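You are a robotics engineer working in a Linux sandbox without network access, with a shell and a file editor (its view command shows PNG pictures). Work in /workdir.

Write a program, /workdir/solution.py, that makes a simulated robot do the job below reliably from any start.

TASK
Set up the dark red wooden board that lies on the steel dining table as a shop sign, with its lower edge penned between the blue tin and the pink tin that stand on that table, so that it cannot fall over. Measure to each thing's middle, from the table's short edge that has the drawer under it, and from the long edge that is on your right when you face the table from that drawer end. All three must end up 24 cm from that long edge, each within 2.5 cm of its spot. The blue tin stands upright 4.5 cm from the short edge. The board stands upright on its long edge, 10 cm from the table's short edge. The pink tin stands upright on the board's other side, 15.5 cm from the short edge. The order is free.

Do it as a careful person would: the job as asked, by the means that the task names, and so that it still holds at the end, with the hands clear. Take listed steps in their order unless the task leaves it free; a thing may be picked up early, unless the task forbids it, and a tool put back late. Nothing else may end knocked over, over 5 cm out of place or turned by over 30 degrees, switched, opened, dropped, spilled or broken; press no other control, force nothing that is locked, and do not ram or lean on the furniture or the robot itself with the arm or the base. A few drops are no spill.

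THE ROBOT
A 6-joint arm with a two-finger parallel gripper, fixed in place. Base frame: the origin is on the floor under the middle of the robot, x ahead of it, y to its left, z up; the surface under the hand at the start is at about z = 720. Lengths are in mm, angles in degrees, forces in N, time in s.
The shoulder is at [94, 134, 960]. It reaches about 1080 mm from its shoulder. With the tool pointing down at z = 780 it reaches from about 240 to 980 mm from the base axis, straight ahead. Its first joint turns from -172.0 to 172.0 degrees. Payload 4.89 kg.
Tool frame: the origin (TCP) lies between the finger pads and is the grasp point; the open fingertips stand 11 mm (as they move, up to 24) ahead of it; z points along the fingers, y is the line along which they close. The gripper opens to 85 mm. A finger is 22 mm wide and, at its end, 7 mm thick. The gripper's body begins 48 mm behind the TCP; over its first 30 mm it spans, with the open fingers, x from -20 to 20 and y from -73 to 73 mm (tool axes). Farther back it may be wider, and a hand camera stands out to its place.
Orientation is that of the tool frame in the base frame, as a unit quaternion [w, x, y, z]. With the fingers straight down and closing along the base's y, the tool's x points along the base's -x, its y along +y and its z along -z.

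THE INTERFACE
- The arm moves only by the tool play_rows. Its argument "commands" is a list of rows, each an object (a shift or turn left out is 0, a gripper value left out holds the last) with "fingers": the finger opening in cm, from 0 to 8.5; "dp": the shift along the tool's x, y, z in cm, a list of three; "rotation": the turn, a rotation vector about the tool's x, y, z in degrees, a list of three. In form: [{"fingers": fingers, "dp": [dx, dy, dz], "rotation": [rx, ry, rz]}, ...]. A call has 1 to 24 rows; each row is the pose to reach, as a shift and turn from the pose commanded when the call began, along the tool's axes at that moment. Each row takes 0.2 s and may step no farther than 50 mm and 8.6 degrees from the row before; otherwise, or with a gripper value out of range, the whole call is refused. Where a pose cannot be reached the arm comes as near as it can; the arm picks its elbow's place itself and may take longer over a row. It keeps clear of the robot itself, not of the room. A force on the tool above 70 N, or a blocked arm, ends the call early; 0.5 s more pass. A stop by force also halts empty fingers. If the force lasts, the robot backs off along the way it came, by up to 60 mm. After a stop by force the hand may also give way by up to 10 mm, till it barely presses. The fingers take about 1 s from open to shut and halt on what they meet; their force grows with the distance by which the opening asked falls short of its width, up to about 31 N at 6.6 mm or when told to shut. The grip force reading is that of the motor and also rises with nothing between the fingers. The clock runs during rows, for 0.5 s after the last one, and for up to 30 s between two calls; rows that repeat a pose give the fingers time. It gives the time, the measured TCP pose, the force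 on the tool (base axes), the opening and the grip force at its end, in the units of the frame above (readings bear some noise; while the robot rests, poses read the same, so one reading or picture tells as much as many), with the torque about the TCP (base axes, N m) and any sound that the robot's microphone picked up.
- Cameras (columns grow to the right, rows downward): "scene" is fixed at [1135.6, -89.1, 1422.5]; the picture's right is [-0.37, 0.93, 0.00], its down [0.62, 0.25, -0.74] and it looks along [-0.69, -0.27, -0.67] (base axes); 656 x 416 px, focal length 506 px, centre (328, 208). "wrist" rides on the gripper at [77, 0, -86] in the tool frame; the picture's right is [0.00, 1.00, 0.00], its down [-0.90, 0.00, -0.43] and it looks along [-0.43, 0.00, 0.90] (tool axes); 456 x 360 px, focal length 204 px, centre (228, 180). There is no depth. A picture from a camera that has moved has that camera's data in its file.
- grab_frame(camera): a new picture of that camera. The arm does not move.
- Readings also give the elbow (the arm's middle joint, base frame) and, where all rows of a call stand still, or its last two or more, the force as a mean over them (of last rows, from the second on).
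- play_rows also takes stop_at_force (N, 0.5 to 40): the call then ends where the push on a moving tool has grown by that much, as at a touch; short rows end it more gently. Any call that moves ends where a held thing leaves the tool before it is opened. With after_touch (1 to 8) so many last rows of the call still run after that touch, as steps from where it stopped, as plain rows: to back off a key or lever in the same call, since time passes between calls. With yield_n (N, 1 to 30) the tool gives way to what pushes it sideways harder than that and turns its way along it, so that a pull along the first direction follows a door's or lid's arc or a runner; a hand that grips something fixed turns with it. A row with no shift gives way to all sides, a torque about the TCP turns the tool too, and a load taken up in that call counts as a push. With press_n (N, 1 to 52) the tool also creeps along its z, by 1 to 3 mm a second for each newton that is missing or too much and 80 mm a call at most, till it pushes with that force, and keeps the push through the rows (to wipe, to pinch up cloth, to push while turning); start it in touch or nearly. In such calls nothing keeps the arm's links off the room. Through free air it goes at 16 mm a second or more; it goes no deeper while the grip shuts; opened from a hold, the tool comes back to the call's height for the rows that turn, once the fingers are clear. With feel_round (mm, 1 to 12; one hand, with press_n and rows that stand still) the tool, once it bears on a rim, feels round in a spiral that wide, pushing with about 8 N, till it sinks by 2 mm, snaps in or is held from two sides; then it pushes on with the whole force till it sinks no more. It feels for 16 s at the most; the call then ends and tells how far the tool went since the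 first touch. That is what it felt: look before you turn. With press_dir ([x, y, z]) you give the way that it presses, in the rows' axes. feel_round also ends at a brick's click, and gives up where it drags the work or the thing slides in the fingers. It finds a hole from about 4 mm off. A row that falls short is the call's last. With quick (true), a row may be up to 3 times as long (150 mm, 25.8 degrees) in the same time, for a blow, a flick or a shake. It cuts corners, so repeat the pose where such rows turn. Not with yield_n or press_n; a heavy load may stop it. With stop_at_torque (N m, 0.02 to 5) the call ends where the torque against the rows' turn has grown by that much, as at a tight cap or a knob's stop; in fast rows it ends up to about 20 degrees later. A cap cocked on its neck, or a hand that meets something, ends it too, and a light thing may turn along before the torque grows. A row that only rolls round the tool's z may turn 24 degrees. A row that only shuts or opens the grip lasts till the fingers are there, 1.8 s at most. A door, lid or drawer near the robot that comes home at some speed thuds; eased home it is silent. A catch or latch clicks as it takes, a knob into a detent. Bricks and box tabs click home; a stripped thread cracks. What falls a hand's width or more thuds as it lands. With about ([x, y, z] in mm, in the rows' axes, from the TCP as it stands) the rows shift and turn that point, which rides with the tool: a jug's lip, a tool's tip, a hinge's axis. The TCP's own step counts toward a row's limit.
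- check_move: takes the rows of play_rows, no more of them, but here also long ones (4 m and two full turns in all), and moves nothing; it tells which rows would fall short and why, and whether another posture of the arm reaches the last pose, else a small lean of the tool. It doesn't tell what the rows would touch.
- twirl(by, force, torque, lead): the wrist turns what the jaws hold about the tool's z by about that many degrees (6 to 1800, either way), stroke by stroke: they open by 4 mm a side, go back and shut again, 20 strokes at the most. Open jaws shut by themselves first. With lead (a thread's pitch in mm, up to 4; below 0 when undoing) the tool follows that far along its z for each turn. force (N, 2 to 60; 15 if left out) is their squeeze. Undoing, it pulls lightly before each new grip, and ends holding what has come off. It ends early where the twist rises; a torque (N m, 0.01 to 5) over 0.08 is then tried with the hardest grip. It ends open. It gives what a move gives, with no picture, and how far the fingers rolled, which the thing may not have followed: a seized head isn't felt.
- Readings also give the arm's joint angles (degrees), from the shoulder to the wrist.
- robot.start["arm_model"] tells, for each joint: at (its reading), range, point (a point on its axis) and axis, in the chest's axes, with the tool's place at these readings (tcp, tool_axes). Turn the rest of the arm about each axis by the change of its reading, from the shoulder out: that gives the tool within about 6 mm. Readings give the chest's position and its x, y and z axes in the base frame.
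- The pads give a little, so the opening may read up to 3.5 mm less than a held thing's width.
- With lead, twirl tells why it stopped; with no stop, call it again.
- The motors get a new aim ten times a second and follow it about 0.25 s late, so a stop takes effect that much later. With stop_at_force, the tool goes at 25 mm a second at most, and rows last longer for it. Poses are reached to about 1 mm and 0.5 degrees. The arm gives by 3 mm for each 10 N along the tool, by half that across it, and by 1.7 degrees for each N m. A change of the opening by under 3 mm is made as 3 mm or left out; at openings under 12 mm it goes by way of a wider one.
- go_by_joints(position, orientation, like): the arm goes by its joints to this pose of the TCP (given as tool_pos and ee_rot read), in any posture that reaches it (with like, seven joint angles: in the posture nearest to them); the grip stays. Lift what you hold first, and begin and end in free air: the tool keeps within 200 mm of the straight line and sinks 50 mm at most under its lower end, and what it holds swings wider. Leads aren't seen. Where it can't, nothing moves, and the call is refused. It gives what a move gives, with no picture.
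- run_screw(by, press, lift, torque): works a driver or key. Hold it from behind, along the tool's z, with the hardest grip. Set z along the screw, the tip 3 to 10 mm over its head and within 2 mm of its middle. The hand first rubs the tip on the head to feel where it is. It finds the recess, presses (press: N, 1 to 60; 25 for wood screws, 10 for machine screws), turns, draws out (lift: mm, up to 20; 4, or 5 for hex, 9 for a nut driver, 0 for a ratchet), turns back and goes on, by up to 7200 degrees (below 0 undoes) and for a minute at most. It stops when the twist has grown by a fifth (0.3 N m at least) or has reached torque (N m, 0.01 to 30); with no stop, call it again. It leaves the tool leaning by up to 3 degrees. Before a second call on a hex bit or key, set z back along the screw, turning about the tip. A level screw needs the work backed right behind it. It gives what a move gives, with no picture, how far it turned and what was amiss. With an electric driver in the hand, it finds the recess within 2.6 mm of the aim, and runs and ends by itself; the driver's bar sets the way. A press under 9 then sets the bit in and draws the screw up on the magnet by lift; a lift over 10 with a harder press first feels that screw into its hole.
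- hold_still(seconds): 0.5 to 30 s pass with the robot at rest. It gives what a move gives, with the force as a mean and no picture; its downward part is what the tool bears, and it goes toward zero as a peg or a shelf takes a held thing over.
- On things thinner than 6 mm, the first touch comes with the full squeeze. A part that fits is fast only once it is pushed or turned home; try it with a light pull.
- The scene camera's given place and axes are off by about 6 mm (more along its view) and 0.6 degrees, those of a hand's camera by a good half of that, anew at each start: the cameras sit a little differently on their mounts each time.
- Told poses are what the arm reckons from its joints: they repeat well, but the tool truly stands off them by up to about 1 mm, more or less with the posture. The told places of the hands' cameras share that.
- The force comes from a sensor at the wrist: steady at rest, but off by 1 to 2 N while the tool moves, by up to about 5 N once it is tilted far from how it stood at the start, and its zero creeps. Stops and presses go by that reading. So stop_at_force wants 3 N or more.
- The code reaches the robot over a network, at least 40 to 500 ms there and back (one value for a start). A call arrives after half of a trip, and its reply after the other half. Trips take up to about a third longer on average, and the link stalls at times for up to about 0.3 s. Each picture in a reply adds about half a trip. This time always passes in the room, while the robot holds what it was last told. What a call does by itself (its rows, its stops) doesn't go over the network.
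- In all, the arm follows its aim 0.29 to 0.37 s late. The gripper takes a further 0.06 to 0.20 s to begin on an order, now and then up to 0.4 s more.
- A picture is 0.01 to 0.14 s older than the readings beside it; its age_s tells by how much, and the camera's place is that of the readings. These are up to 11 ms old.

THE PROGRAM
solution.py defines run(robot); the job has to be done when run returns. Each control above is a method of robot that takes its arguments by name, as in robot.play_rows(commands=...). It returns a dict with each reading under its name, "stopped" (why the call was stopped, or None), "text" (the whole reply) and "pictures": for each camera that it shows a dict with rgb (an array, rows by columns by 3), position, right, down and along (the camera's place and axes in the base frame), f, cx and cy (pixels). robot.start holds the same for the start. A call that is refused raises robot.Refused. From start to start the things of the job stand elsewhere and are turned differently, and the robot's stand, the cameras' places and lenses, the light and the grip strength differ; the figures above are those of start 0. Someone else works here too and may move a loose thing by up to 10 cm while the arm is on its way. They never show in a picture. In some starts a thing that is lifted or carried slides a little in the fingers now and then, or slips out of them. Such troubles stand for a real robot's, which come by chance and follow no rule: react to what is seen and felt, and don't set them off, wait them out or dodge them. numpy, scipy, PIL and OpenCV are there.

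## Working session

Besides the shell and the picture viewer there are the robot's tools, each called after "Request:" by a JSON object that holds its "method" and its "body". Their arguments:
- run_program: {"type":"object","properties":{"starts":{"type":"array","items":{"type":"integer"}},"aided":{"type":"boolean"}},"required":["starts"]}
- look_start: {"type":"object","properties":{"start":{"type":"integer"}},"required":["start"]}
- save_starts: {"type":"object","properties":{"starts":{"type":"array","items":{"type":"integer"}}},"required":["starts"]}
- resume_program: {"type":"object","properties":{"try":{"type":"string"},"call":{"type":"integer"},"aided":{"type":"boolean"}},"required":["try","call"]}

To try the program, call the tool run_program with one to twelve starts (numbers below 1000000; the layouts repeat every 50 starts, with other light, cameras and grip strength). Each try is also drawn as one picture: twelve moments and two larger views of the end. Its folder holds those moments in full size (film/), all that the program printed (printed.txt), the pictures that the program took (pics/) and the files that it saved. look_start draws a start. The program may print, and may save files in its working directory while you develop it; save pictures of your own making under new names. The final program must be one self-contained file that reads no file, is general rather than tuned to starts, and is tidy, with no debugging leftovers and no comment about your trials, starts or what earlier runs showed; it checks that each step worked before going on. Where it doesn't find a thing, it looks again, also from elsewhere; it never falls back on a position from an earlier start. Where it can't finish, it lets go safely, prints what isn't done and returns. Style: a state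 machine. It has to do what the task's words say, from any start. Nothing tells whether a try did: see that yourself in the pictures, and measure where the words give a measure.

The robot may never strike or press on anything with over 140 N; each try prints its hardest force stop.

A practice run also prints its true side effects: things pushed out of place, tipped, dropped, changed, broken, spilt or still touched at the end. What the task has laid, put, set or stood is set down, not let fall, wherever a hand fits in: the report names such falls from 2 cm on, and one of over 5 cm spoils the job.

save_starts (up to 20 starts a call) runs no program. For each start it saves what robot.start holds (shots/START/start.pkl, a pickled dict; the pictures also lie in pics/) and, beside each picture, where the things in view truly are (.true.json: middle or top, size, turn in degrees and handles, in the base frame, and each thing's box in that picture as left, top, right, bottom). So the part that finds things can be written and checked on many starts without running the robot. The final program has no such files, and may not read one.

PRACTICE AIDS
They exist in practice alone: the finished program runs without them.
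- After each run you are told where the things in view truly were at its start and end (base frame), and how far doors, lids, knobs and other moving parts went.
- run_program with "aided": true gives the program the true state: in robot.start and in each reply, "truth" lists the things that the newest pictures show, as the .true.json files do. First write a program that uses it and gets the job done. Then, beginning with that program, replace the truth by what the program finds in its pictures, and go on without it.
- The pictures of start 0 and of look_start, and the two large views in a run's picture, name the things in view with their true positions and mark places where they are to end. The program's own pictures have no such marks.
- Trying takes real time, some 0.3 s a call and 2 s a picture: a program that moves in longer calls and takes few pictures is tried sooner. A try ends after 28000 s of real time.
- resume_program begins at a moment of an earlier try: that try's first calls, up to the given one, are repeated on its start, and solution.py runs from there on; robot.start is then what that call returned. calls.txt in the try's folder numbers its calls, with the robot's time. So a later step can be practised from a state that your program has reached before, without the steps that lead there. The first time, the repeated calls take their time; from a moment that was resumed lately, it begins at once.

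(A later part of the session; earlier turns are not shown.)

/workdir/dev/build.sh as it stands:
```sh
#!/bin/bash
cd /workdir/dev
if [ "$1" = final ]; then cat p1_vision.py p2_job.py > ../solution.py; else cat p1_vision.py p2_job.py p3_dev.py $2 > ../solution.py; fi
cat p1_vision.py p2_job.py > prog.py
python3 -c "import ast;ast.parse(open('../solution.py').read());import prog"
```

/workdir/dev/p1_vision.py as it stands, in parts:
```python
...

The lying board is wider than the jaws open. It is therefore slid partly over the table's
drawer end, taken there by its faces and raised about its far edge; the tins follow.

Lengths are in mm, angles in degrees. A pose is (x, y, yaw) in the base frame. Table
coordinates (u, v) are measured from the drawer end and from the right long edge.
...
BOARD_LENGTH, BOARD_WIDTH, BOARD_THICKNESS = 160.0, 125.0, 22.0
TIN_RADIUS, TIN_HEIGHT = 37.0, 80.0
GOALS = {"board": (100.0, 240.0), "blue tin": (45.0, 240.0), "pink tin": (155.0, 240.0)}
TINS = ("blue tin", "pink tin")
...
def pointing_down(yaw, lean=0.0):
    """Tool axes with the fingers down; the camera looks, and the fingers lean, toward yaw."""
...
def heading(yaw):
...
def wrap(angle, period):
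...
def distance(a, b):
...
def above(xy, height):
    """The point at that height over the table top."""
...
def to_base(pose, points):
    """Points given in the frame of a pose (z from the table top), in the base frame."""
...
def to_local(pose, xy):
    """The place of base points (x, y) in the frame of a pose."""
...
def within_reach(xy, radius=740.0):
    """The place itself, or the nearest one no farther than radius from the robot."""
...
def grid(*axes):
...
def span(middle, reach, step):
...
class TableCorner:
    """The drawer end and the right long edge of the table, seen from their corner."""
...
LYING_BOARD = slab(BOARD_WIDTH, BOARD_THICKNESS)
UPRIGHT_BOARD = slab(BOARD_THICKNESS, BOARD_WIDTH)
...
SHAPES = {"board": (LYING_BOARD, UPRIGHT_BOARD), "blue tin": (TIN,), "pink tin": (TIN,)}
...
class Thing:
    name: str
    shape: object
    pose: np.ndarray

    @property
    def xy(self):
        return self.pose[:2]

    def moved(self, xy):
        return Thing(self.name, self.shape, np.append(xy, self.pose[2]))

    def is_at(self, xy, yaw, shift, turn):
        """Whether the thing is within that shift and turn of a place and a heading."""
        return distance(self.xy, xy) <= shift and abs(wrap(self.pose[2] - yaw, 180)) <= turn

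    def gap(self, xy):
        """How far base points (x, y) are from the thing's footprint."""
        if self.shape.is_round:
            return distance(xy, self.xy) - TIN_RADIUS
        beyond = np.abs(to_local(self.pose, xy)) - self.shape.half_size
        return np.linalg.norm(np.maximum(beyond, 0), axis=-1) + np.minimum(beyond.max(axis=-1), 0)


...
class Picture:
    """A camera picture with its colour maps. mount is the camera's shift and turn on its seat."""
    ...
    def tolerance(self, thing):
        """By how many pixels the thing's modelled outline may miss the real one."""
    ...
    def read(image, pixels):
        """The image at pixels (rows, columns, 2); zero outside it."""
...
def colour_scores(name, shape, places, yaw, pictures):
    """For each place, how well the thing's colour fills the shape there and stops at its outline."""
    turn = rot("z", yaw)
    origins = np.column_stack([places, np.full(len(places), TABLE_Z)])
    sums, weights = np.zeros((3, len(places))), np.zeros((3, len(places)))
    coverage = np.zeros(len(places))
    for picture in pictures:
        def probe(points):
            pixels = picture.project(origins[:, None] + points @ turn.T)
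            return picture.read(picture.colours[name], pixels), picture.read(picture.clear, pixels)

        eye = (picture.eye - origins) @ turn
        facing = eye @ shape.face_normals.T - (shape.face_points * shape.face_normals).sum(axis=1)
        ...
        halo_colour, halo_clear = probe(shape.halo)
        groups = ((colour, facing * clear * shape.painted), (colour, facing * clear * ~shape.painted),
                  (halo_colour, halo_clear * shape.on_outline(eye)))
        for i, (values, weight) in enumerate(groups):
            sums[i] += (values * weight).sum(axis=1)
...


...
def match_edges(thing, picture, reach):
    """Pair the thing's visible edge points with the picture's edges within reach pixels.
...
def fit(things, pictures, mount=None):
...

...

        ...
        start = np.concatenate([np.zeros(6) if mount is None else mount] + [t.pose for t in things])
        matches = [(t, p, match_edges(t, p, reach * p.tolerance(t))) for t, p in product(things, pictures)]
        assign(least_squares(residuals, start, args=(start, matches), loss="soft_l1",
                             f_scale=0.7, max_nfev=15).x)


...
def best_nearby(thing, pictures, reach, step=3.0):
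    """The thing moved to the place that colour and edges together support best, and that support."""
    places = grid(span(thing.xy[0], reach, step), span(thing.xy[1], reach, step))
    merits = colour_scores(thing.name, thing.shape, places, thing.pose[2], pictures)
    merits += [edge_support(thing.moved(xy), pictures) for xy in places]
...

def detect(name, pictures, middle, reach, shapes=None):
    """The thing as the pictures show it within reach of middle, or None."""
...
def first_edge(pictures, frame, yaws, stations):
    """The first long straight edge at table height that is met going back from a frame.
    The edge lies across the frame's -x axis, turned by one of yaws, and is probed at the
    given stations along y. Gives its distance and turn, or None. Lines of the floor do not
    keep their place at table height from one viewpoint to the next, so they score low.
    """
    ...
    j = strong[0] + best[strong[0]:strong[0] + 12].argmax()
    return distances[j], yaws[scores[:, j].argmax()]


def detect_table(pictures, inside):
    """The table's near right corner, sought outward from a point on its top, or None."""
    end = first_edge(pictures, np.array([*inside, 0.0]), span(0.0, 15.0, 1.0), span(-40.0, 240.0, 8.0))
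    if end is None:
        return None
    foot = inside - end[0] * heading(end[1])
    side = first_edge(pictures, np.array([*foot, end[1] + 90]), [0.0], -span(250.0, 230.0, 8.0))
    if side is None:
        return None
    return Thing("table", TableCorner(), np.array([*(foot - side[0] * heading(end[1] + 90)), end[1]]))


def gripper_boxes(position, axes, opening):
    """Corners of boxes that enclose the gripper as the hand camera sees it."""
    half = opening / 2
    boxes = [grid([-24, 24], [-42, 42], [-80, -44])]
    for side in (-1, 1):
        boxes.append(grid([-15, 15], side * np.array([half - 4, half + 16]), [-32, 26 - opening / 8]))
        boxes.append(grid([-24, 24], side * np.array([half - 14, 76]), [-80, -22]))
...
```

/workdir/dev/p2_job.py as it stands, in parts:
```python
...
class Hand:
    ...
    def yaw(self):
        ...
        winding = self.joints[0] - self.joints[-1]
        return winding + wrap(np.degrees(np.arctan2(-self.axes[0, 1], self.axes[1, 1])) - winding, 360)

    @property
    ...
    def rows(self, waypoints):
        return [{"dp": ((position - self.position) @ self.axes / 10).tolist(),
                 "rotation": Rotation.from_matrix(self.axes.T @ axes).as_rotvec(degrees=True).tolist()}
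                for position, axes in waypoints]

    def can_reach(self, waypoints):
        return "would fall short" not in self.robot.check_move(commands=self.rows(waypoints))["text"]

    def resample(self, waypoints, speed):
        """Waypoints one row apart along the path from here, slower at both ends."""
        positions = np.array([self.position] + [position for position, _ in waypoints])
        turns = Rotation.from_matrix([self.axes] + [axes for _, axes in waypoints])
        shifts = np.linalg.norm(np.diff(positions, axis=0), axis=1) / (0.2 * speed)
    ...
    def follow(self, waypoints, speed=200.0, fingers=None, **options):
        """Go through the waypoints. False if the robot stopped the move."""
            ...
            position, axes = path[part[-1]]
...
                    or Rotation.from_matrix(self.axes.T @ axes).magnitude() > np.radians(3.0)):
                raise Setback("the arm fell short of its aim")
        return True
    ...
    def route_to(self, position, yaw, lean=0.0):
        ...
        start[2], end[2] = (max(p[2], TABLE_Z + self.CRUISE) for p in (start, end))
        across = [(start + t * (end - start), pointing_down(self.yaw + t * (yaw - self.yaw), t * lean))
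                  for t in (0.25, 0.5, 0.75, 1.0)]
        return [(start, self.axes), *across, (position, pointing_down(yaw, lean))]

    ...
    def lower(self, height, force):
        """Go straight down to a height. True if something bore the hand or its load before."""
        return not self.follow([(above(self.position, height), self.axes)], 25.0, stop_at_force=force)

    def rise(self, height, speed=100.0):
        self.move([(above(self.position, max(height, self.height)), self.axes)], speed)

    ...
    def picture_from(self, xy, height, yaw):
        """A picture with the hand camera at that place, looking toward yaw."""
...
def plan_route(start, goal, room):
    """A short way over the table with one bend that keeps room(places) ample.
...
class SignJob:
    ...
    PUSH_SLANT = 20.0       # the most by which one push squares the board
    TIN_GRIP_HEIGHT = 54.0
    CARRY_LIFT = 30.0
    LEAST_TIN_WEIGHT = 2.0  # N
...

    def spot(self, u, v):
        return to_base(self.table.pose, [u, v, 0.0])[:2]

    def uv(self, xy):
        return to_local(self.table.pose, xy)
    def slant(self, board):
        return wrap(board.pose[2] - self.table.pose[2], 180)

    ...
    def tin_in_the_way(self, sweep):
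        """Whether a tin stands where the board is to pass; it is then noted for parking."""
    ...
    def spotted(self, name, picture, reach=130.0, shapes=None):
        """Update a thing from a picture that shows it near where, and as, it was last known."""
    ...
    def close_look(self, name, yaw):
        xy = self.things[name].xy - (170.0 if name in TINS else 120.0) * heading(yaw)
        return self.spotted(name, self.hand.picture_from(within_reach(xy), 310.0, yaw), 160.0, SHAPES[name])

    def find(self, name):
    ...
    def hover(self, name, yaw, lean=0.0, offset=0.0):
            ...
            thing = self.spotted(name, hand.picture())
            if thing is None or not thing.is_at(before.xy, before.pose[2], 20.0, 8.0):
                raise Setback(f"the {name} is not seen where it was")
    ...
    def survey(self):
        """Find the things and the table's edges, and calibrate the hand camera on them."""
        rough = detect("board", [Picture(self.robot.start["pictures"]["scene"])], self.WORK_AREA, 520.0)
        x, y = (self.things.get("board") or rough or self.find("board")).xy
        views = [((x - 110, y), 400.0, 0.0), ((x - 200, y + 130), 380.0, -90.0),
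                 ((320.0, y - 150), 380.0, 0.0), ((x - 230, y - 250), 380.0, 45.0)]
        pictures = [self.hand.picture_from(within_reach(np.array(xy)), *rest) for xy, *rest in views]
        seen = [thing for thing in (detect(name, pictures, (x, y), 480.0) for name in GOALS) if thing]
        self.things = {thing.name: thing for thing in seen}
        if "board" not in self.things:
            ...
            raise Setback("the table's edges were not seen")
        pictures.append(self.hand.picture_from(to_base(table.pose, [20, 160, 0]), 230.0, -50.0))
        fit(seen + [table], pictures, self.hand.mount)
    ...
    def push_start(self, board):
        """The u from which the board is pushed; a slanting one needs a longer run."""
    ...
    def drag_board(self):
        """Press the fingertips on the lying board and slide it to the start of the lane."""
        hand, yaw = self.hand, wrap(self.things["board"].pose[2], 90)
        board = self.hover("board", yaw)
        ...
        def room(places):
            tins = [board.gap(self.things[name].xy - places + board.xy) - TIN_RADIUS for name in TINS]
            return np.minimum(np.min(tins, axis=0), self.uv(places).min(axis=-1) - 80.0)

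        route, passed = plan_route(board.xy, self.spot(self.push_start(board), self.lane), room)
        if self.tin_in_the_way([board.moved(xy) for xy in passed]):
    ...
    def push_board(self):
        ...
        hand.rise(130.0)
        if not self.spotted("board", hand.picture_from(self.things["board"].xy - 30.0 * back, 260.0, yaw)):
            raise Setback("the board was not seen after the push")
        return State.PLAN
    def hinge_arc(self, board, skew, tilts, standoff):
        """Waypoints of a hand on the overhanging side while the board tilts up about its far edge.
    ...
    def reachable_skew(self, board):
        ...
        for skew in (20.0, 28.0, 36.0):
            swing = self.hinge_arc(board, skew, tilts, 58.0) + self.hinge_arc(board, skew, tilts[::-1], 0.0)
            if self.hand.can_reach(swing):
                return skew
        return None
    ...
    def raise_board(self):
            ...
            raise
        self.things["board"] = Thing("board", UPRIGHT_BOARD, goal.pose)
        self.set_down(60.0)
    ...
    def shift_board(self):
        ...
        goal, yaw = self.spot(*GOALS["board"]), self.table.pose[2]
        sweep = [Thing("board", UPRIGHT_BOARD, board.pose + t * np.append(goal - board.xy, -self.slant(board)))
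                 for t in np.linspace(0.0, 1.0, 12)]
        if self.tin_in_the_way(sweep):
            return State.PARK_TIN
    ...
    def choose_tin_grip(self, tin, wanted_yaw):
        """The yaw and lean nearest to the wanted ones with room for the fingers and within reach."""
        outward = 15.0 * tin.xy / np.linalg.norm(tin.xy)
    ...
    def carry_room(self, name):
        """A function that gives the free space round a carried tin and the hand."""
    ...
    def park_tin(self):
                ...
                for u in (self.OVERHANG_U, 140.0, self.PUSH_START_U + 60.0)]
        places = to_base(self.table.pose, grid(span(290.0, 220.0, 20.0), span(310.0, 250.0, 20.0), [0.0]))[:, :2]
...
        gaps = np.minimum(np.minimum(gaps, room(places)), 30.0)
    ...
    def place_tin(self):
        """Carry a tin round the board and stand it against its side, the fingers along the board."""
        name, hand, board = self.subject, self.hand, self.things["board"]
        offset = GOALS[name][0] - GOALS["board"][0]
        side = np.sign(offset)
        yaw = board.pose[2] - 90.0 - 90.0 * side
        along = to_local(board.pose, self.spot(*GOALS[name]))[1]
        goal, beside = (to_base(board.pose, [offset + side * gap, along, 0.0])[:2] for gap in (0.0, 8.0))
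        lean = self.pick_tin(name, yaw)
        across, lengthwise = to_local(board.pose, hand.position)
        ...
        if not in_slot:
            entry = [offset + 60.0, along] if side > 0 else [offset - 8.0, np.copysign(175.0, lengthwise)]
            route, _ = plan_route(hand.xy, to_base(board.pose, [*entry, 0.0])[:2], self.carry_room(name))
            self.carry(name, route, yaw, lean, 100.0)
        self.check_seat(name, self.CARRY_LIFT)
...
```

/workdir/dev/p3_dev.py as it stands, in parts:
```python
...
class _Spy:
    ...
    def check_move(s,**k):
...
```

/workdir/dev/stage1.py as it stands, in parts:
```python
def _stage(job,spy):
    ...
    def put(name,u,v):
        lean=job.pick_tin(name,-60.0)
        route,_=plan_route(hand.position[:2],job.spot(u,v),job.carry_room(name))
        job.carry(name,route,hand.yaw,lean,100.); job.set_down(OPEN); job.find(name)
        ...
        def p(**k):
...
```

```bash
cd /workdir/dev && python3 - <<'E'
import re
def sub(path,a,b):
    s=open(path).read(); assert s.count(a)==1,(path,a,s.count(a)); open(path,'w').write(s.replace(a,b))
V,J='p1_vision.py','p2_job.py'
sub(V,'''    def moved(self, xy):
        return Thing(self.name, self.shape, np.append(xy, self.pose[2]))
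''','''    @property
    def yaw(self):
        return self.pose[2]

    def moved(self, xy):
        return Thing(self.name, self.shape, np.append(xy, self.yaw))

    def spot(self, x, y):
        """The base (x, y) of a place given in the thing's own frame."""
        return to_base(self.pose, [x, y, 0.0])[:2]
''')
sub(V,'abs(wrap(self.pose[2] - yaw, 180))','abs(wrap(self.yaw - yaw, 180))')
sub(V,'"""For each place, how well the thing\'s colour fills the shape there and stops at its outline."""','"""For each place, how well the thing\'s colour fills the shape and stops at its outline."""')
sub(V,'''        groups = ((colour, facing * clear * shape.painted), (colour, facing * clear * ~shape.painted),
''','''        groups = ((colour, facing * clear * shape.painted),
                  (colour, facing * clear * ~shape.painted),
''')
sub(V,'''        matches = [(t, p, match_edges(t, p, reach * p.tolerance(t))) for t, p in product(things, pictures)]
''','''        matches = [(thing, picture, match_edges(thing, picture, reach * picture.tolerance(thing)))
                   for thing, picture in product(things, pictures)]
''')
sub(V,'"""The thing moved to the place that colour and edges together support best, and that support."""','"""The thing moved to where colour and edges together support it best, and that support."""')
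sub(V,'places, thing.pose[2], pictures)','places, thing.yaw, pictures)')
sub(V,'''    end = first_edge(pictures, np.array([*inside, 0.0]), span(0.0, 15.0, 1.0), span(-40.0, 240.0, 8.0))
    if end is None:
        return None
    foot = inside - end[0] * heading(end[1])
    side = first_edge(pictures, np.array([*foot, end[1] + 90]), [0.0], -span(250.0, 230.0, 8.0))
    if side is None:
        return None
    return Thing("table", TableCorner(), np.array([*(foot - side[0] * heading(end[1] + 90)), end[1]]))
''','''    end = first_edge(pictures, np.append(inside, 0.0), span(0.0, 15.0, 1.0), span(-40, 240, 8.0))
    if end is None:
        return None
    foot, yaw = end
    side = first_edge(pictures, np.append(foot, yaw + 90), [0.0], -span(250, 230, 8.0))
    if side is None:
        return None
    corner, _ = side
    return Thing("table", TableCorner(), np.append(corner, yaw))
''')
sub(V,'''    given stations along y. Gives its distance and turn, or None. Lines of the floor do not
    keep their place at table height from one viewpoint to the next, so they score low.''','''    given stations along y. Gives the place where it is met and its turn, or None. Lines of the
    floor do not keep their place at table height from one viewpoint to the next, so they
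    score low.''')
sub(V,'''    return distances[j], yaws[scores[:, j].argmax()]
''','''    turn = yaws[scores[:, j].argmax()]
    return frame[:2] - distances[j] * heading(frame[2] + turn), turn
''')
sub(V,'''    half = opening / 2
''','''    half, tip = opening / 2, 26 - opening / 8
''')
sub(V,'[-32, 26 - opening / 8]','[-32, tip]')

s=open(J).read()
s=s.replace('self.table.pose[2]','self.table.yaw').replace('board.pose[2]','board.yaw').replace('before.pose[2]','before.yaw').replace('self.things["board"].pose[2]','self.things["board"].yaw')
s=s.replace('self.spot(','self.table.spot(')
open(J,'w').write(s)
sub(J,'''    def spot(self, u, v):
        return to_base(self.table.pose, [u, v, 0.0])[:2]

''','''    def square_board(self, shape, u, v):
        """The board as it would be at that place, parallel to the drawer end."""
        return Thing("board", shape, np.append(self.table.spot(u, v), self.table.yaw))

''')
sub(J,'''        return winding + wrap(np.degrees(np.arctan2(-self.axes[0, 1], self.axes[1, 1])) - winding, 360)
''','''        angle = np.degrees(np.arctan2(-self.axes[0, 1], self.axes[1, 1]))
        return winding + wrap(angle - winding, 360)
''')
sub(J,'''        return [{"dp": ((position - self.position) @ self.axes / 10).tolist(),
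                 "rotation": Rotation.from_matrix(self.axes.T @ axes).as_rotvec(degrees=True).tolist()}
                for position, axes in waypoints]

    def can_reach(self, waypoints):
        return "would fall short" not in self.robot.check_move(commands=self.rows(waypoints))["text"]
''','''        return [{"dp": ((position - self.position) @ self.axes / 10).tolist(),
                 "rotation": self.turn_to(axes).tolist()} for position, axes in waypoints]

    def turn_to(self, axes):
        """The rotation vector, about the tool's axes, that brings the tool to those axes."""
        return Rotation.from_matrix(self.axes.T @ axes).as_rotvec(degrees=True)

    def can_reach(self, waypoints):
        verdict = self.robot.check_move(commands=self.rows(waypoints))
        return "would fall short" not in verdict["text"]
''')
sub(J,'''            if (distance(position, self.position) > 8.0
                    or Rotation.from_matrix(self.axes.T @ axes).magnitude() > np.radians(3.0)):
''','''            if distance(position, self.position) > 8.0 or np.linalg.norm(self.turn_to(axes)) > 3.0:
''')
sub(J,'''        across = [(start + t * (end - start), pointing_down(self.yaw + t * (yaw - self.yaw), t * lean))
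                  for t in (0.25, 0.5, 0.75, 1.0)]
''','''        turn = yaw - self.yaw
        across = [(start + t * (end - start), pointing_down(self.yaw + t * turn, t * lean))
                  for t in (0.25, 0.5, 0.75, 1.0)]
''')
sub(J,'''        return not self.follow([(above(self.position, height), self.axes)], 25.0, stop_at_force=force)
''','''        return not self.follow([(above(self.xy, height), self.axes)], 25.0, stop_at_force=force)
''')
sub(J,'above(self.position, max(height, self.height))','above(self.xy, max(height, self.height))')
sub(J,'''        return self.spotted(name, self.hand.picture_from(within_reach(xy), 310.0, yaw), 160.0, SHAPES[name])
''','''        picture = self.hand.picture_from(within_reach(xy), 310.0, yaw)
        return self.spotted(name, picture, 160.0, SHAPES[name])
''')
sub(J,'''        rough = detect("board", [Picture(self.robot.start["pictures"]["scene"])], self.WORK_AREA, 520.0)
''','''        scene = Picture(self.robot.start["pictures"]["scene"])
        rough = detect("board", [scene], self.WORK_AREA, 520.0)
''')
sub(J,'''        pictures = [self.hand.picture_from(within_reach(np.array(xy)), *rest) for xy, *rest in views]
        seen = [thing for thing in (detect(name, pictures, (x, y), 480.0) for name in GOALS) if thing]
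''','''        pictures = [self.hand.picture_from(within_reach(np.array(xy)), height, yaw)
                    for xy, height, yaw in views]
        seen = [thing for name in GOALS if (thing := detect(name, pictures, (x, y), 480.0))]
''')
sub(J,'self.hand.picture_from(to_base(table.pose, [20, 160, 0]), 230.0, -50.0)','self.hand.picture_from(table.spot(20.0, 160.0), 230.0, -50.0)')
sub(J,'''            tins = [board.gap(self.things[name].xy - places + board.xy) - TIN_RADIUS for name in TINS]
            return np.minimum(np.min(tins, axis=0), self.uv(places).min(axis=-1) - 80.0)
''','''            gaps = [board.gap(self.things[name].xy - places + board.xy) for name in TINS]
            return np.minimum(np.minimum(*gaps) - TIN_RADIUS, self.uv(places).min(axis=-1) - 80.0)
''')
sub(J,'''        if not self.spotted("board", hand.picture_from(self.things["board"].xy - 30.0 * back, 260.0, yaw)):
''','''        picture = hand.picture_from(self.things["board"].xy - 30.0 * back, 260.0, yaw)
        if not self.spotted("board", picture):
''')
sub(J,'''            swing = self.hinge_arc(board, skew, tilts, 58.0) + self.hinge_arc(board, skew, tilts[::-1], 0.0)
            if self.hand.can_reach(swing):
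''','''            way_in = self.hinge_arc(board, skew, tilts, self.STANDOFF)
            if self.hand.can_reach(way_in + self.hinge_arc(board, skew, tilts[::-1], 0.0)):
''')
sub(J,'''            pose = np.append(self.table.spot(self.OVERHANG_U, v), self.table.yaw)
            if self.reachable_skew(Thing("board", LYING_BOARD, pose)):
''','''            if self.reachable_skew(self.square_board(LYING_BOARD, self.OVERHANG_U, v)):
''')
sub(J,'''        goal = Thing("board", LYING_BOARD, np.append(self.table.spot(*GOALS["board"]), self.table.yaw))
        if self.tin_in_the_way([board, goal]):
''','''        if self.tin_in_the_way([board, self.square_board(LYING_BOARD, *GOALS["board"])]):
''')
sub(J,'Thing("board", UPRIGHT_BOARD, goal.pose)','self.square_board(UPRIGHT_BOARD, *GOALS["board"])')
sub(J,'np.append(to_base(board.pose, [BOARD_WIDTH / 2, 0, 0])[:2], board.yaw)','np.append(board.spot(BOARD_WIDTH / 2, 0.0), board.yaw)')
s=open(J).read(); s=s.replace(', 58.0)',', self.STANDOFF)'); open(J,'w').write(s)
sub(J,'''    TIN_GRIP_HEIGHT = 54.0
''','''    STANDOFF = 58.0         # how far back from its grip the hand swings round the board's edge
    TIN_GRIP_HEIGHT = 54.0
''')
sub(J,'''        sweep = [Thing("board", UPRIGHT_BOARD, board.pose + t * np.append(goal - board.xy, -self.slant(board)))
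                 for t in np.linspace(0.0, 1.0, 12)]
''','''        way = np.append(goal - board.xy, -self.slant(board))
        sweep = [Thing("board", UPRIGHT_BOARD, board.pose + t * way) for t in np.linspace(0, 1, 12)]
''')
sub(J,'"""The yaw and lean nearest to the wanted ones with room for the fingers and within reach."""','"""A yaw near the wanted one and a slight lean, in reach and with room for the fingers."""')
sub(J,'''        yaws = sorted(self.table.yaw + np.arange(-210.0, 61.0, 30.0), key=lambda y: abs(y - wanted_yaw))
        for lean, yaw in product((0.0, 15.0, 30.0), yaws):
''','''        yaws = self.table.yaw + np.arange(-210.0, 61.0, 30.0)
        for lean, yaw in product((0.0, 15.0, 30.0), yaws[np.abs(yaws - wanted_yaw).argsort()]):
''')
sub(J,'''        lane = [Thing("board", LYING_BOARD, np.append(self.table.spot(u, self.lane), self.table.yaw))
''','''        lane = [self.square_board(LYING_BOARD, u, self.lane)
''')
sub(J,'''        places = to_base(self.table.pose, grid(span(290.0, 220.0, 20.0), span(310.0, 250.0, 20.0), [0.0]))[:, :2]
''','''        area = grid(span(290.0, 220.0, 20.0), span(310.0, 250.0, 20.0))
        places = np.array([self.table.spot(u, v) for u, v in area])
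''')
sub(J,'"""Carry a tin round the board and stand it against its side, the fingers along the board."""','"""Carry a tin round the board and stand it by its side, the fingers along the board."""')
sub(J,'''        goal, beside = (to_base(board.pose, [offset + side * gap, along, 0.0])[:2] for gap in (0.0, 8.0))
''','''        goal, beside = board.spot(offset, along), board.spot(offset + side * 8.0, along)
''')
sub(J,'''            entry = [offset + 60.0, along] if side > 0 else [offset - 8.0, np.copysign(175.0, lengthwise)]
            route, _ = plan_route(hand.xy, to_base(board.pose, [*entry, 0.0])[:2], self.carry_room(name))
''','''            if side > 0:
                entry = board.spot(offset + 60.0, along)
            else:       # the strip between the board and the table's end is entered from its side
                entry = board.spot(offset - 8.0, np.copysign(175.0, lengthwise))
            route, _ = plan_route(hand.xy, entry, self.carry_room(name))
''')
E
sed -i 's/job\.spot(/job.table.spot(/' stage1.py
awk 'length>100{print FILENAME":"FNR":"length": "$0}' p1_vision.py p2_job.py; sed -n 150,420p p2_job.py
```

```text
p2_job.py:366:102:         route, passed = plan_route(board.xy, self.table.spot(self.push_start(board), self.lane), room)

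# ---------------------------------------------------------------- the job

class State(Enum):
    SURVEY = auto()
    PLAN = auto()
    DRAG_BOARD = auto()
    PUSH_BOARD = auto()
    RAISE_BOARD = auto()
    SHIFT_BOARD = auto()
    PARK_TIN = auto()
    PLACE_TIN = auto()
    INSPECT = auto()
    RECOVER = auto()
    DONE = auto()
    GIVE_UP = auto()


class SignJob:
    """The state machine. Each state is a method of the same name that returns the next state."""

    MAX_VISITS = 25         # per working state
    MAX_SETBACKS = 4        # in a row
    WORK_AREA = np.array([600.0, -300.0])   # middle of the arm's reach on the table's side
    PUSH_START_U = 200.0    # the lying board's middle where the push to the edge begins
    OVERHANG_U = 20.0       # its middle when it overhangs, still safely on the table
    PUSH_SLANT = 20.0       # the most by which one push squares the board
    STANDOFF = 58.0         # how far back from its grip the hand swings round the board's edge
    TIN_GRIP_HEIGHT = 54.0
    CARRY_LIFT = 30.0
    LEAST_TIN_WEIGHT = 2.0  # N
    TOLERANCE = 10.0

    def __init__(self, robot):
        self.robot = robot
        self.hand = Hand(robot)
        self.table = None
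        self.things = {}
        self.lane = None        # v at which the board crosses the edge
        self.subject = None     # the tin to be moved next
        self.keep_clear = []    # board poses that a parked tin must stay away from
        self.sightings = []     # places at which the scene camera has reported a moved thing

    def run(self):
        state, visits, setbacks_in_a_row = State.SURVEY, Counter(), 0
        while state not in (State.DONE, State.GIVE_UP):
            visits[state] += state is not State.PLAN
            try:
                state, setbacks_in_a_row = getattr(self, state.name.lower())(), 0
            except (Setback, self.robot.Refused) as setback:
                print(f"{state.name}: {setback}")
                state, setbacks_in_a_row = State.RECOVER, setbacks_in_a_row + 1
            if visits[state] >= self.MAX_VISITS or setbacks_in_a_row > self.MAX_SETBACKS:
                state = State.GIVE_UP
        if state is State.GIVE_UP:
            self.give_up()

    # ---- places on the table

    def square_board(self, shape, u, v):
        """The board as it would be at that place, parallel to the drawer end."""
        return Thing("board", shape, np.append(self.table.spot(u, v), self.table.yaw))

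    def uv(self, xy):
        return to_local(self.table.pose, xy)

    def slant(self, board):
        return wrap(board.yaw - self.table.yaw, 180)

    def in_place(self, name):
        thing = self.things.get(name)
        if thing is None or distance(self.uv(thing.xy), GOALS[name]) > self.TOLERANCE:
            return False
        return name in TINS or (thing.shape is UPRIGHT_BOARD and abs(self.slant(thing)) < 4.0)

    def tin_in_the_way(self, sweep):
        """Whether a tin stands where the board is to pass; it is then noted for parking."""
        for name in TINS:
            gaps = [board.gap(self.things[name].xy) - TIN_RADIUS for board in sweep]
            if min(gaps) < min(8.0, gaps[0] - 1.5):
                self.subject, self.keep_clear = name, sweep
                return True
        return False

    # ---- looking

    def spotted(self, name, picture, reach=130.0, shapes=None):
        """Update a thing from a picture that shows it near where, and as, it was last known."""
        known = self.things[name]
        thing = detect(name, [picture], known.xy, reach, shapes or [known.shape])
        if thing is not None:
            self.things[name] = thing
        return thing

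    def close_look(self, name, yaw):
        xy = self.things[name].xy - (170.0 if name in TINS else 120.0) * heading(yaw)
        picture = self.hand.picture_from(within_reach(xy), 310.0, yaw)
        return self.spotted(name, picture, 160.0, SHAPES[name])

    def find(self, name):
        """Look at a thing from several sides and, failing that, all over the table."""
        if name in self.things:
            beside_board = name in TINS and self.table and self.uv(self.things[name].xy)[0] < 230.0
            for yaw in (-90.0, -60.0, -120.0) if beside_board else (-45.0, 0.0, -135.0):
                if self.close_look(name, yaw):
                    return self.things[name]
            del self.things[name]
        for offset in ([0, 0], [-200, -200], [0, 250], [-250, 100], [50, -250]):
            wide = self.hand.picture_from(self.WORK_AREA + offset - [100, 0], 420.0, 0.0)
            for picture in (wide, self.hand.scene_picture()):
                thing = detect(name, [picture], self.WORK_AREA, 520.0)
                if thing is not None:
                    self.things[name] = thing
                    if any(self.close_look(name, yaw) for yaw in (-45.0, -90.0)):
                        return self.things[name]
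                    del self.things[name]
        raise Setback(f"the {name} is not to be seen standing or lying on the table")

    def hover(self, name, yaw, lean=0.0, offset=0.0):
        """Bring the hand over a thing and see that it is still there.

        The TCP ends at an offset from the thing's middle; gives the thing as seen from there.
        """
        hand = self.hand
        hand.travel(above(self.things[name].xy + offset, Hand.HOVER), yaw, lean)
        for _ in range(3):
            before = self.things[name]
            thing = self.spotted(name, hand.picture())
            if thing is None or not thing.is_at(before.xy, before.yaw, 20.0, 8.0):
                raise Setback(f"the {name} is not seen where it was")
            hand.move([(above(thing.xy + offset, Hand.HOVER), pointing_down(yaw, lean))], 60.0)
            if distance(thing.xy, before.xy) < 6.0:
                return thing
        raise Setback(f"the hand does not settle over the {name}")

    def watch_others(self, name):
        """See from the scene camera that no other thing has been moved meanwhile.

        That camera is coarse, and reflections can mimic a thing. So a sighting has to fit
        clearly better than the known place does, and it is acted on only once.
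        """
        scene = self.hand.scene_picture()
        for known in self.things.values():
            if known.name == name or self.hand.hides(known, scene):
                continue
            seen = detect(known.name, [scene], known.xy, 110.0)
            if seen and all(distance(seen.xy, xy) > 35.0 for xy in (known.xy, *self.sightings)):
                _, new_fit = best_nearby(seen, [scene], 0.0)
                _, old_fit = best_nearby(known, [scene], 36.0, 4.0)
                if new_fit > old_fit + 0.35:
                    self.sightings.append(seen.xy)
                    raise Setback(f"the {known.name} seems to have been moved")

    # ---- states

    def survey(self):
        """Find the things and the table's edges, and calibrate the hand camera on them."""
        scene = Picture(self.robot.start["pictures"]["scene"])
        rough = detect("board", [scene], self.WORK_AREA, 520.0)
        x, y = (self.things.get("board") or rough or self.find("board")).xy
        views = [((x - 110, y), 400.0, 0.0), ((x - 200, y + 130), 380.0, -90.0),
                 ((320.0, y - 150), 380.0, 0.0), ((x - 230, y - 250), 380.0, 45.0)]
        pictures = [self.hand.picture_from(within_reach(np.array(xy)), height, yaw)
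                    for xy, height, yaw in views]
        seen = [thing for name in GOALS if (thing := detect(name, pictures, (x, y), 480.0))]
        self.things = {thing.name: thing for thing in seen}
        if "board" not in self.things:
            self.find("board")
            raise Setback("the board was not where the survey looked")
        fit(seen, pictures, self.hand.mount)
        table = detect_table(pictures, self.things["board"].xy)
        if table is None:
            raise Setback("the table's edges were not seen")
        pictures.append(self.hand.picture_from(table.spot(20.0, 160.0), 230.0, -50.0))
        fit(seen + [table], pictures, self.hand.mount)
        if edge_support(table, pictures[-1:]) < 0.5:
            raise Setback("a closer look does not confirm the table's corner")
        self.table = table
        self.lane = self.choose_lane()
        return State.PLAN

    def plan(self):
        for name in GOALS:
            if name not in self.things:
                self.find(name)
        board = self.things["board"]
        if board.shape is LYING_BOARD:
            (u, v), slant = self.uv(board.xy), abs(self.slant(board))
            if abs(v - self.lane) < 25.0:
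                if slant < 5.0 and u < self.OVERHANG_U + 7.0:
                    return State.RAISE_BOARD
                if u > self.push_start(board) - 25.0 or (slant < 5.0 and u < self.PUSH_START_U):
                    return State.PUSH_BOARD
            return State.DRAG_BOARD
        if not self.in_place("board"):
            return State.SHIFT_BOARD
        for name in TINS:
            if not self.in_place(name):
                self.subject = name
                return State.PLACE_TIN
        return State.INSPECT

    def push_start(self, board):
        """The u from which the board is pushed; a slanting one needs a longer run."""
        return self.PUSH_START_U + 4.0 * min(abs(self.slant(board)), 30.0)

    def drag_board(self):
        """Press the fingertips on the lying board and slide it to the start of the lane."""
        hand, yaw = self.hand, wrap(self.things["board"].yaw, 90)
        board = self.hover("board", yaw)
        self.watch_others("board")

        def room(places):
            gaps = [board.gap(self.things[name].xy - places + board.xy) for name in TINS]
            return np.minimum(np.minimum(*gaps) - TIN_RADIUS, self.uv(places).min(axis=-1) - 80.0)

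        route, passed = plan_route(board.xy, self.table.spot(self.push_start(board), self.lane), room)
        if self.tin_in_the_way([board.moved(xy) for xy in passed]):
            return State.PARK_TIN
        contact = BOARD_THICKNESS + FINGERTIP
        if not hand.lower(contact - 7.0, 5.0) or abs(hand.height - contact) > 6.0:
            raise Setback("the fingertips did not land on the board")
        thing = self.spotted("board", hand.picture())
        if thing is None or distance(thing.xy, hand.xy) > 15.0:
            raise Setback("the board is not centred under the fingertips")
        hand.follow([(hand.position, hand.axes)], press_n=8.0)
        for xy in route:
            if not hand.follow([(above(xy, hand.height), pointing_down(yaw))], 75.0, press_n=8.0):
                break
        self.things["board"] = board.moved(hand.xy)
        hand.rise(Hand.HOVER)
        if not self.spotted("board", hand.picture()):
            raise Setback("the board did not come along")
        return State.PLAN

    def push_board(self):
        """Push the board by its far side with both fingers, which squares it, till it overhangs."""
        hand, board = self.hand, self.things["board"]
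        slant = self.slant(board)
        squared = np.clip(slant, -self.PUSH_SLANT, self.PUSH_SLANT)
        yaw = self.table.yaw + slant - squared
        back, axes = heading(yaw), pointing_down(yaw)
        flush = BOARD_WIDTH / 2 + FINGER_HALF_WIDTH
        only_turning = abs(slant) > self.PUSH_SLANT
        run = 130.0 if only_turning else self.uv(board.xy)[0] - self.OVERHANG_U
        sweep = [Thing("board", LYING_BOARD, np.array([*(board.xy - d * back), yaw]))
                 for d in np.append(0.0, np.linspace(-55.0, run, 12))]
        if self.tin_in_the_way(sweep):
            return State.PARK_TIN
        board = self.hover("board", yaw, offset=(flush + 14.0 + 1.4 * abs(squared)) * back)
        height = FINGERTIP + 6.0
        if hand.lower(height, 8.0):
            raise Setback("the fingers met something behind the board")
        if only_turning:
            stops = [board.xy - run * back]
        else:
            u, v = self.uv(board.xy)
            stops = [self.table.spot(at, v) for at in (75.0, self.OVERHANG_U) if at < u]
        for xy in stops:
            hand.move([(above(xy + flush * back, height), axes)], 50.0)
            self.things["board"] = board.moved(xy)
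            thing = self.spotted("board", hand.picture(), 60.0)
            if thing is None or not thing.is_at(xy, yaw, 20.0, 6.0):
                break
        hand.move([(hand.position + np.append(8.0 * back, 0.0), axes)], 50.0)
        hand.rise(130.0)
        picture = hand.picture_from(self.things["board"].xy - 30.0 * back, 260.0, yaw)
        if not self.spotted("board", picture):
            raise Setback("the board was not seen after the push")
        return State.PLAN
```

```bash
cd /workdir/dev && python3 - <<'E'
def sub(path,a,b):
    s=open(path).read(); assert s.count(a)==1,(path,a,s.count(a)); open(path,'w').write(s.replace(a,b))
V,J='p1_vision.py','p2_job.py'
sub(J,'''    def in_place(self, name):
        thing = self.things.get(name)
        if thing is None or distance(self.uv(thing.xy), GOALS[name]) > self.TOLERANCE:
''','''    def goal(self, name):
        """Where a thing is to stand; once the board stands, the tins keep their gap to it."""
        u, v = GOALS[name]
        if name in TINS and self.in_place("board"):
            u += self.uv(self.things["board"].xy)[0] - GOALS["board"][0]
        return self.table.spot(u, v)

    def in_place(self, name):
        thing = self.things.get(name)
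        if thing is None or distance(thing.xy, self.goal(name)) > self.TOLERANCE:
''')
sub(J,'TOLERANCE = 10.0','TOLERANCE = 8.0')
sub(J,'''        route, passed = plan_route(board.xy, self.table.spot(self.push_start(board), self.lane), room)
''','''        lane_start = self.table.spot(self.push_start(board), self.lane)
        route, passed = plan_route(board.xy, lane_start, room)
''')
sub(J,'''goal, yaw = self.table.spot(*GOALS["board"]), self.table.yaw''','''goal, yaw = self.goal("board"), self.table.yaw''')
sub(J,'''        offset = GOALS[name][0] - GOALS["board"][0]
        side = np.sign(offset)
        yaw = board.yaw - 90.0 - 90.0 * side
        along = to_local(board.pose, self.table.spot(*GOALS[name]))[1]
        goal, beside = board.spot(offset, along), board.spot(offset + side * 8.0, along)
''','''        goal = self.goal(name)
        offset, along = to_local(board.pose, goal)
        side = np.sign(offset)
        beside, yaw = board.spot(offset + side * 8.0, along), board.yaw - 90.0 - 90.0 * side
''')
sub(V,'''The lying board is wider than the jaws open. It is therefore slid partly over the table's
drawer end, taken there by its faces and raised about its far edge; the tins follow.
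''','''The lying board is wider than the jaws open. It is therefore slid partly over the table's
drawer end, at which the robot stands, taken there by its faces and raised about its far
edge; the tins follow.
''')
E
./build.sh dev stage1.py; sed -n 425,700p p2_job.py
```

```text
        if not self.spotted("board", picture):
            raise Setback("the board was not seen after the push")
        return State.PLAN

    def hinge_arc(self, board, skew, tilts, standoff):
        """Waypoints of a hand on the overhanging side while the board tilts up about its far edge.

        That edge stays just over the table and glides to where the board is to stand. The hand
        comes in at a skew, which keeps the arm away from the robot's stand.
        """
        axes = rot("z", skew) @ rot("y", -90) @ pointing_down(-90)
        depth = BOARD_WIDTH / 2 - self.uv(board.xy)[0] - 31.0
        grip = np.array([depth - BOARD_WIDTH, -10.0, BOARD_THICKNESS / 2]) - standoff * axes[:, 2]
        u, v = GOALS["board"]
        start = np.append(board.spot(BOARD_WIDTH / 2, 0.0), board.yaw)
        end = np.append(self.table.spot(u - BOARD_THICKNESS / 2, v), self.table.yaw)
        waypoints = []
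        for tilt in tilts:
            hinge, turn = start + (end - start) * tilt / 90, rot("y", tilt)
            waypoints.append((to_base(hinge, turn @ grip + min(4.0, tilt / 3) * UP),
                              rot("z", hinge[2]) @ turn @ axes))
        return waypoints

    def reachable_skew(self, board):
        tilts = np.linspace(90.0, 0.0, 7)
        for skew in (20.0, 28.0, 36.0):
            way_in = self.hinge_arc(board, skew, tilts, self.STANDOFF)
            if self.hand.can_reach(way_in + self.hinge_arc(board, skew, tilts[::-1], 0.0)):
                return skew
        return None

    def choose_lane(self):
        """The v nearest to the goal at which the hand can take the overhanging board."""
        for v in np.arange(GOALS["board"][1], 100.0, -40.0):
            if self.reachable_skew(self.square_board(LYING_BOARD, self.OVERHANG_U, v)):
                return v
        raise Setback("the hand cannot get level with the table's edge")

    def raise_board(self):
        """Take the overhanging board by its faces, tilt it up and stand it on its spot."""
        hand, board = self.hand, self.things["board"]
        if self.tin_in_the_way([board, self.square_board(LYING_BOARD, *GOALS["board"])]):
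            return State.PARK_TIN
        skew = self.reachable_skew(board)
        if skew is None:
            raise Setback("the overhanging board is out of reach")

        def arc(first, last, standoff):
            return self.hinge_arc(board, skew, np.linspace(first, last, 16), standoff)

        hand.travel(arc(90, 90, self.STANDOFF)[0][0], self.table.yaw - 90, -skew)
        try:
            hand.move(arc(90, 0, self.STANDOFF), 120.0, fingers=50.0)
            hand.follow(arc(0, 0, 0.0)[:1], 25.0, stop_at_force=10.0)
            hand.set_fingers(0.0)
            if not hand.holds(BOARD_THICKNESS):
                raise Setback("the jaws did not close on the board")
            hand.move(arc(0, 90, 0.0), 45.0)
            if not hand.holds(BOARD_THICKNESS):
                raise Setback("the board has left the jaws")
        except Setback:
            tilt = np.degrees(np.arcsin(np.clip(-hand.axes[2, 2] / np.cos(np.radians(skew)), 0, 1)))
            if hand.holds(BOARD_THICKNESS):
                hand.follow(arc(tilt, 0, 0.0), 45.0)
                tilt = 0.0
            hand.set_fingers(50.0)
            hand.follow(arc(tilt, 90, self.STANDOFF), 60.0)
            raise
        self.things["board"] = self.square_board(UPRIGHT_BOARD, *GOALS["board"])
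        self.set_down(60.0)
        self.find("board")
        return State.PLAN

    def shift_board(self):
        """Take the upright board by its top edge and set it on its spot."""
        hand, board = self.hand, self.things["board"]
        goal, yaw = self.goal("board"), self.table.yaw
        way = np.append(goal - board.xy, -self.slant(board))
        sweep = [Thing("board", UPRIGHT_BOARD, board.pose + t * way) for t in np.linspace(0, 1, 12)]
        if self.tin_in_the_way(sweep):
            return State.PARK_TIN
        hand.travel(above(board.xy, BOARD_WIDTH + 40.0), yaw + self.slant(board) - 90)
        hand.set_fingers(55.0)
        if hand.lower(BOARD_WIDTH - 12.0, 8.0):
            raise Setback("the fingers met something beside the board")
        self.grasp("board", BOARD_THICKNESS, 8.0)
        hand.move([(above(goal, hand.height), pointing_down(yaw - 90))], 50.0)
        self.things["board"] = sweep[-1]
        self.set_down(55.0)
        self.find("board")
        return State.PLAN

    def grasp(self, name, width, lift):
        """Close the jaws on a thing and lift it clear of the table."""
        self.hand.tare = self.hand.force[2]
        self.hand.set_fingers(0.0)
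        if not self.hand.holds(width):
            raise Setback(f"the jaws did not close on the {name}")
        self.hand.rise(self.hand.height + lift, 50.0)
        if not self.hand.holds(width):
            raise Setback(f"the {name} did not come up with the hand")

    def set_down(self, opening):
        """Lower the load till the table bears it, let go and draw the hand up."""
        hand = self.hand
        if not hand.lower(max(hand.height - self.CARRY_LIFT - 12.0, 30.0), 6.0):
            raise Setback("the load did not meet the table")
        hand.set_fingers(opening)
        hand.rise(hand.height + 70.0)

    def finger_room(self, tin, yaw):
        """The gap between the open gripper round a tin and the other things."""
        outline = grid([-20.0, 20.0], np.linspace(-73.0, 73.0, 9), [0.0])
        outline = np.vstack([outline, [[-70.0, 0.0, 0.0], [-110.0, 0.0, 0.0]]])
        places = to_base([*tin.xy, yaw], outline)[:, :2]
        others = [t for t in self.things.values() if t is not tin and t.shape is not LYING_BOARD]
        return min(other.gap(places).min() for other in others)

    def choose_tin_grip(self, tin, wanted_yaw):
        """A yaw near the wanted one and a slight lean, in reach and with room for the fingers."""
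        outward = 15.0 * tin.xy / np.linalg.norm(tin.xy)
        yaws = self.table.yaw + np.arange(-210.0, 61.0, 30.0)
        for lean, yaw in product((0.0, 15.0, 30.0), yaws[np.abs(yaws - wanted_yaw).argsort()]):
            if self.finger_room(tin, yaw) > 10.0:
                position = above(tin.xy + outward, self.TIN_GRIP_HEIGHT)
                if self.hand.can_reach(self.hand.route_to(position, yaw, lean)):
                    return yaw, lean
        raise Setback(f"there is no way to take the {tin.name}")

    def pick_tin(self, name, wanted_yaw):
        """Lift a tin; gives the hand's lean on it."""
        hand = self.hand
        yaw, lean = self.choose_tin_grip(self.things[name], wanted_yaw)
        self.hover(name, yaw, lean)
        if hand.lower(self.TIN_GRIP_HEIGHT + lean / 10, 8.0):
            raise Setback(f"the fingers met something at the {name}")
        self.check_seat(name, 0.0)
        self.grasp(name, 2 * TIN_RADIUS, self.CARRY_LIFT)
        self.check_hold(name)
        return lean

    def check_seat(self, name, lift):
        """See that a tin, that far over the table, is centred between the fingers."""
        hand, picture = self.hand, self.hand.picture()
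        picture.origin[2] -= lift
        tin, score = search(name, TIN, [picture], hand.position, 40.0)
        if score < 0.35 or abs((tin.xy - hand.xy) @ heading(hand.yaw)) > 7.0:
            raise Setback(f"the {name} does not sit well between the fingers")

    def check_hold(self, name):
        """Feel that a tin still hangs in the jaws."""
        if not self.hand.holds(2 * TIN_RADIUS) or self.hand.load < self.LEAST_TIN_WEIGHT:
            raise Setback(f"the {name} has slipped")

    def carry_room(self, name):
        """A function that gives the free space round a carried tin and the hand."""
        reach = {LYING_BOARD: TIN_RADIUS, UPRIGHT_BOARD: 75.0, TIN: 55.0}
        others = [thing for thing in self.things.values() if thing.name != name]

        def room(places):
            gaps = [other.gap(places) - reach[other.shape] for other in others]
            return np.minimum(np.min(gaps, axis=0), self.uv(places).min(axis=-1) - 25.0)
        return room

    def carry(self, name, route, yaw, lean, speed):
        """Carry a tin along a route in short legs, turning the hand to yaw on the way."""
        hand = self.hand
        places, height, first_yaw = np.array([hand.xy, *route]), hand.height, hand.yaw
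        lengths = np.append(0.0, np.cumsum(np.linalg.norm(np.diff(places, axis=0), axis=1) + 1e-6))
        shares = lengths / lengths[-1]
        legs = int(max(lengths[-1] / 130.0, abs(yaw - first_yaw) / 60.0)) + 1
        for first, last in zip(np.arange(legs) / legs, np.arange(1, legs + 1) / legs):
            marks = [*shares[(first < shares) & (shares < last)], last]
            self.watch_others(name)
            try:
                hand.move([(above([np.interp(mark, shares, values) for values in places.T], height),
                            pointing_down(first_yaw + mark * (yaw - first_yaw), lean))
                           for mark in marks], speed)
            finally:
                self.things[name] = self.things[name].moved(hand.xy)
            self.check_hold(name)

    def park_tin(self):
        """Set a tin aside, out of the board's way."""
        name, room = self.subject, self.carry_room(self.subject)
        lane = [self.square_board(LYING_BOARD, u, self.lane)
                for u in (self.OVERHANG_U, 140.0, self.PUSH_START_U + 60.0)]
        area = grid(span(290.0, 220.0, 20.0), span(310.0, 250.0, 20.0))
        places = np.array([self.table.spot(u, v) for u, v in area])
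        gaps = np.min([board.gap(places) - TIN_RADIUS for board in self.keep_clear + lane], axis=0)
        gaps = np.minimum(np.minimum(gaps, room(places)), 30.0)
        place = places[(distance(places, self.things[name].xy) - 20.0 * gaps).argmin()]
        place = within_reach(place, 840.0)
        lean = self.pick_tin(name, -60.0)
        route, _ = plan_route(self.hand.xy, place, room)
        self.carry(name, route, self.hand.yaw, lean, 100.0)
        self.set_down(OPEN)
        self.find(name)
        return State.PLAN

    def place_tin(self):
        """Carry a tin round the board and stand it by its side, the fingers along the board."""
        name, hand, board = self.subject, self.hand, self.things["board"]
        goal = self.goal(name)
        offset, along = to_local(board.pose, goal)
        side = np.sign(offset)
        beside, yaw = board.spot(offset + side * 8.0, along), board.yaw - 90.0 - 90.0 * side
        lean = self.pick_tin(name, yaw)
        across, lengthwise = to_local(board.pose, hand.position)
        in_slot = side * across > 0 and abs(lengthwise) < 175.0 and abs(hand.yaw - yaw) < 8.0
        if not in_slot:
            if side > 0:
                entry = board.spot(offset + 60.0, along)
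            else:       # the strip between the board and the table's end is entered from its side
                entry = board.spot(offset - 8.0, np.copysign(175.0, lengthwise))
            route, _ = plan_route(hand.xy, entry, self.carry_room(name))
            self.carry(name, route, yaw, lean, 100.0)
        self.check_seat(name, self.CARRY_LIFT)
        self.carry(name, [beside, goal], yaw, lean, 50.0)
        self.set_down(OPEN)
        self.find(name)
        self.find("board")
        return State.PLAN

    def inspect(self):
        """Look at all three afresh; the hand ends high above them."""
        for name in (*TINS, "board"):
            self.find(name)
        if not all(self.in_place(name) for name in GOALS):
            return State.PLAN
        print("The board stands between the two tins.")
        return State.DONE

    def let_go(self):
        """Set down whatever is still in the jaws and draw the hand up, open."""
        hand = self.hand
        if hand.grip_force > 8.0 and hand.opening > 10.0:
            hand.lower(30.0, 6.0)
        hand.set_fingers(min(max(hand.opening, BOARD_THICKNESS) + 30.0, OPEN))
        hand.rise(Hand.CRUISE)
        hand.set_fingers(OPEN)

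    def recover(self):
        self.let_go()
        if self.table is None or self.lane is None:
            return State.SURVEY
        for name in GOALS:
            self.find(name)
        return State.PLAN

    def give_up(self):
        try:
            self.let_go()
        except (Setback, self.robot.Refused) as setback:
            print(f"The hand could not withdraw: {setback}")
        undone = [name for name in GOALS if self.table is None or not self.in_place(name)]
        print("Not in place:", ", ".join(undone) or "nothing, but the last look did not confirm it")


def run(robot):
    SignJob(robot).run()
```

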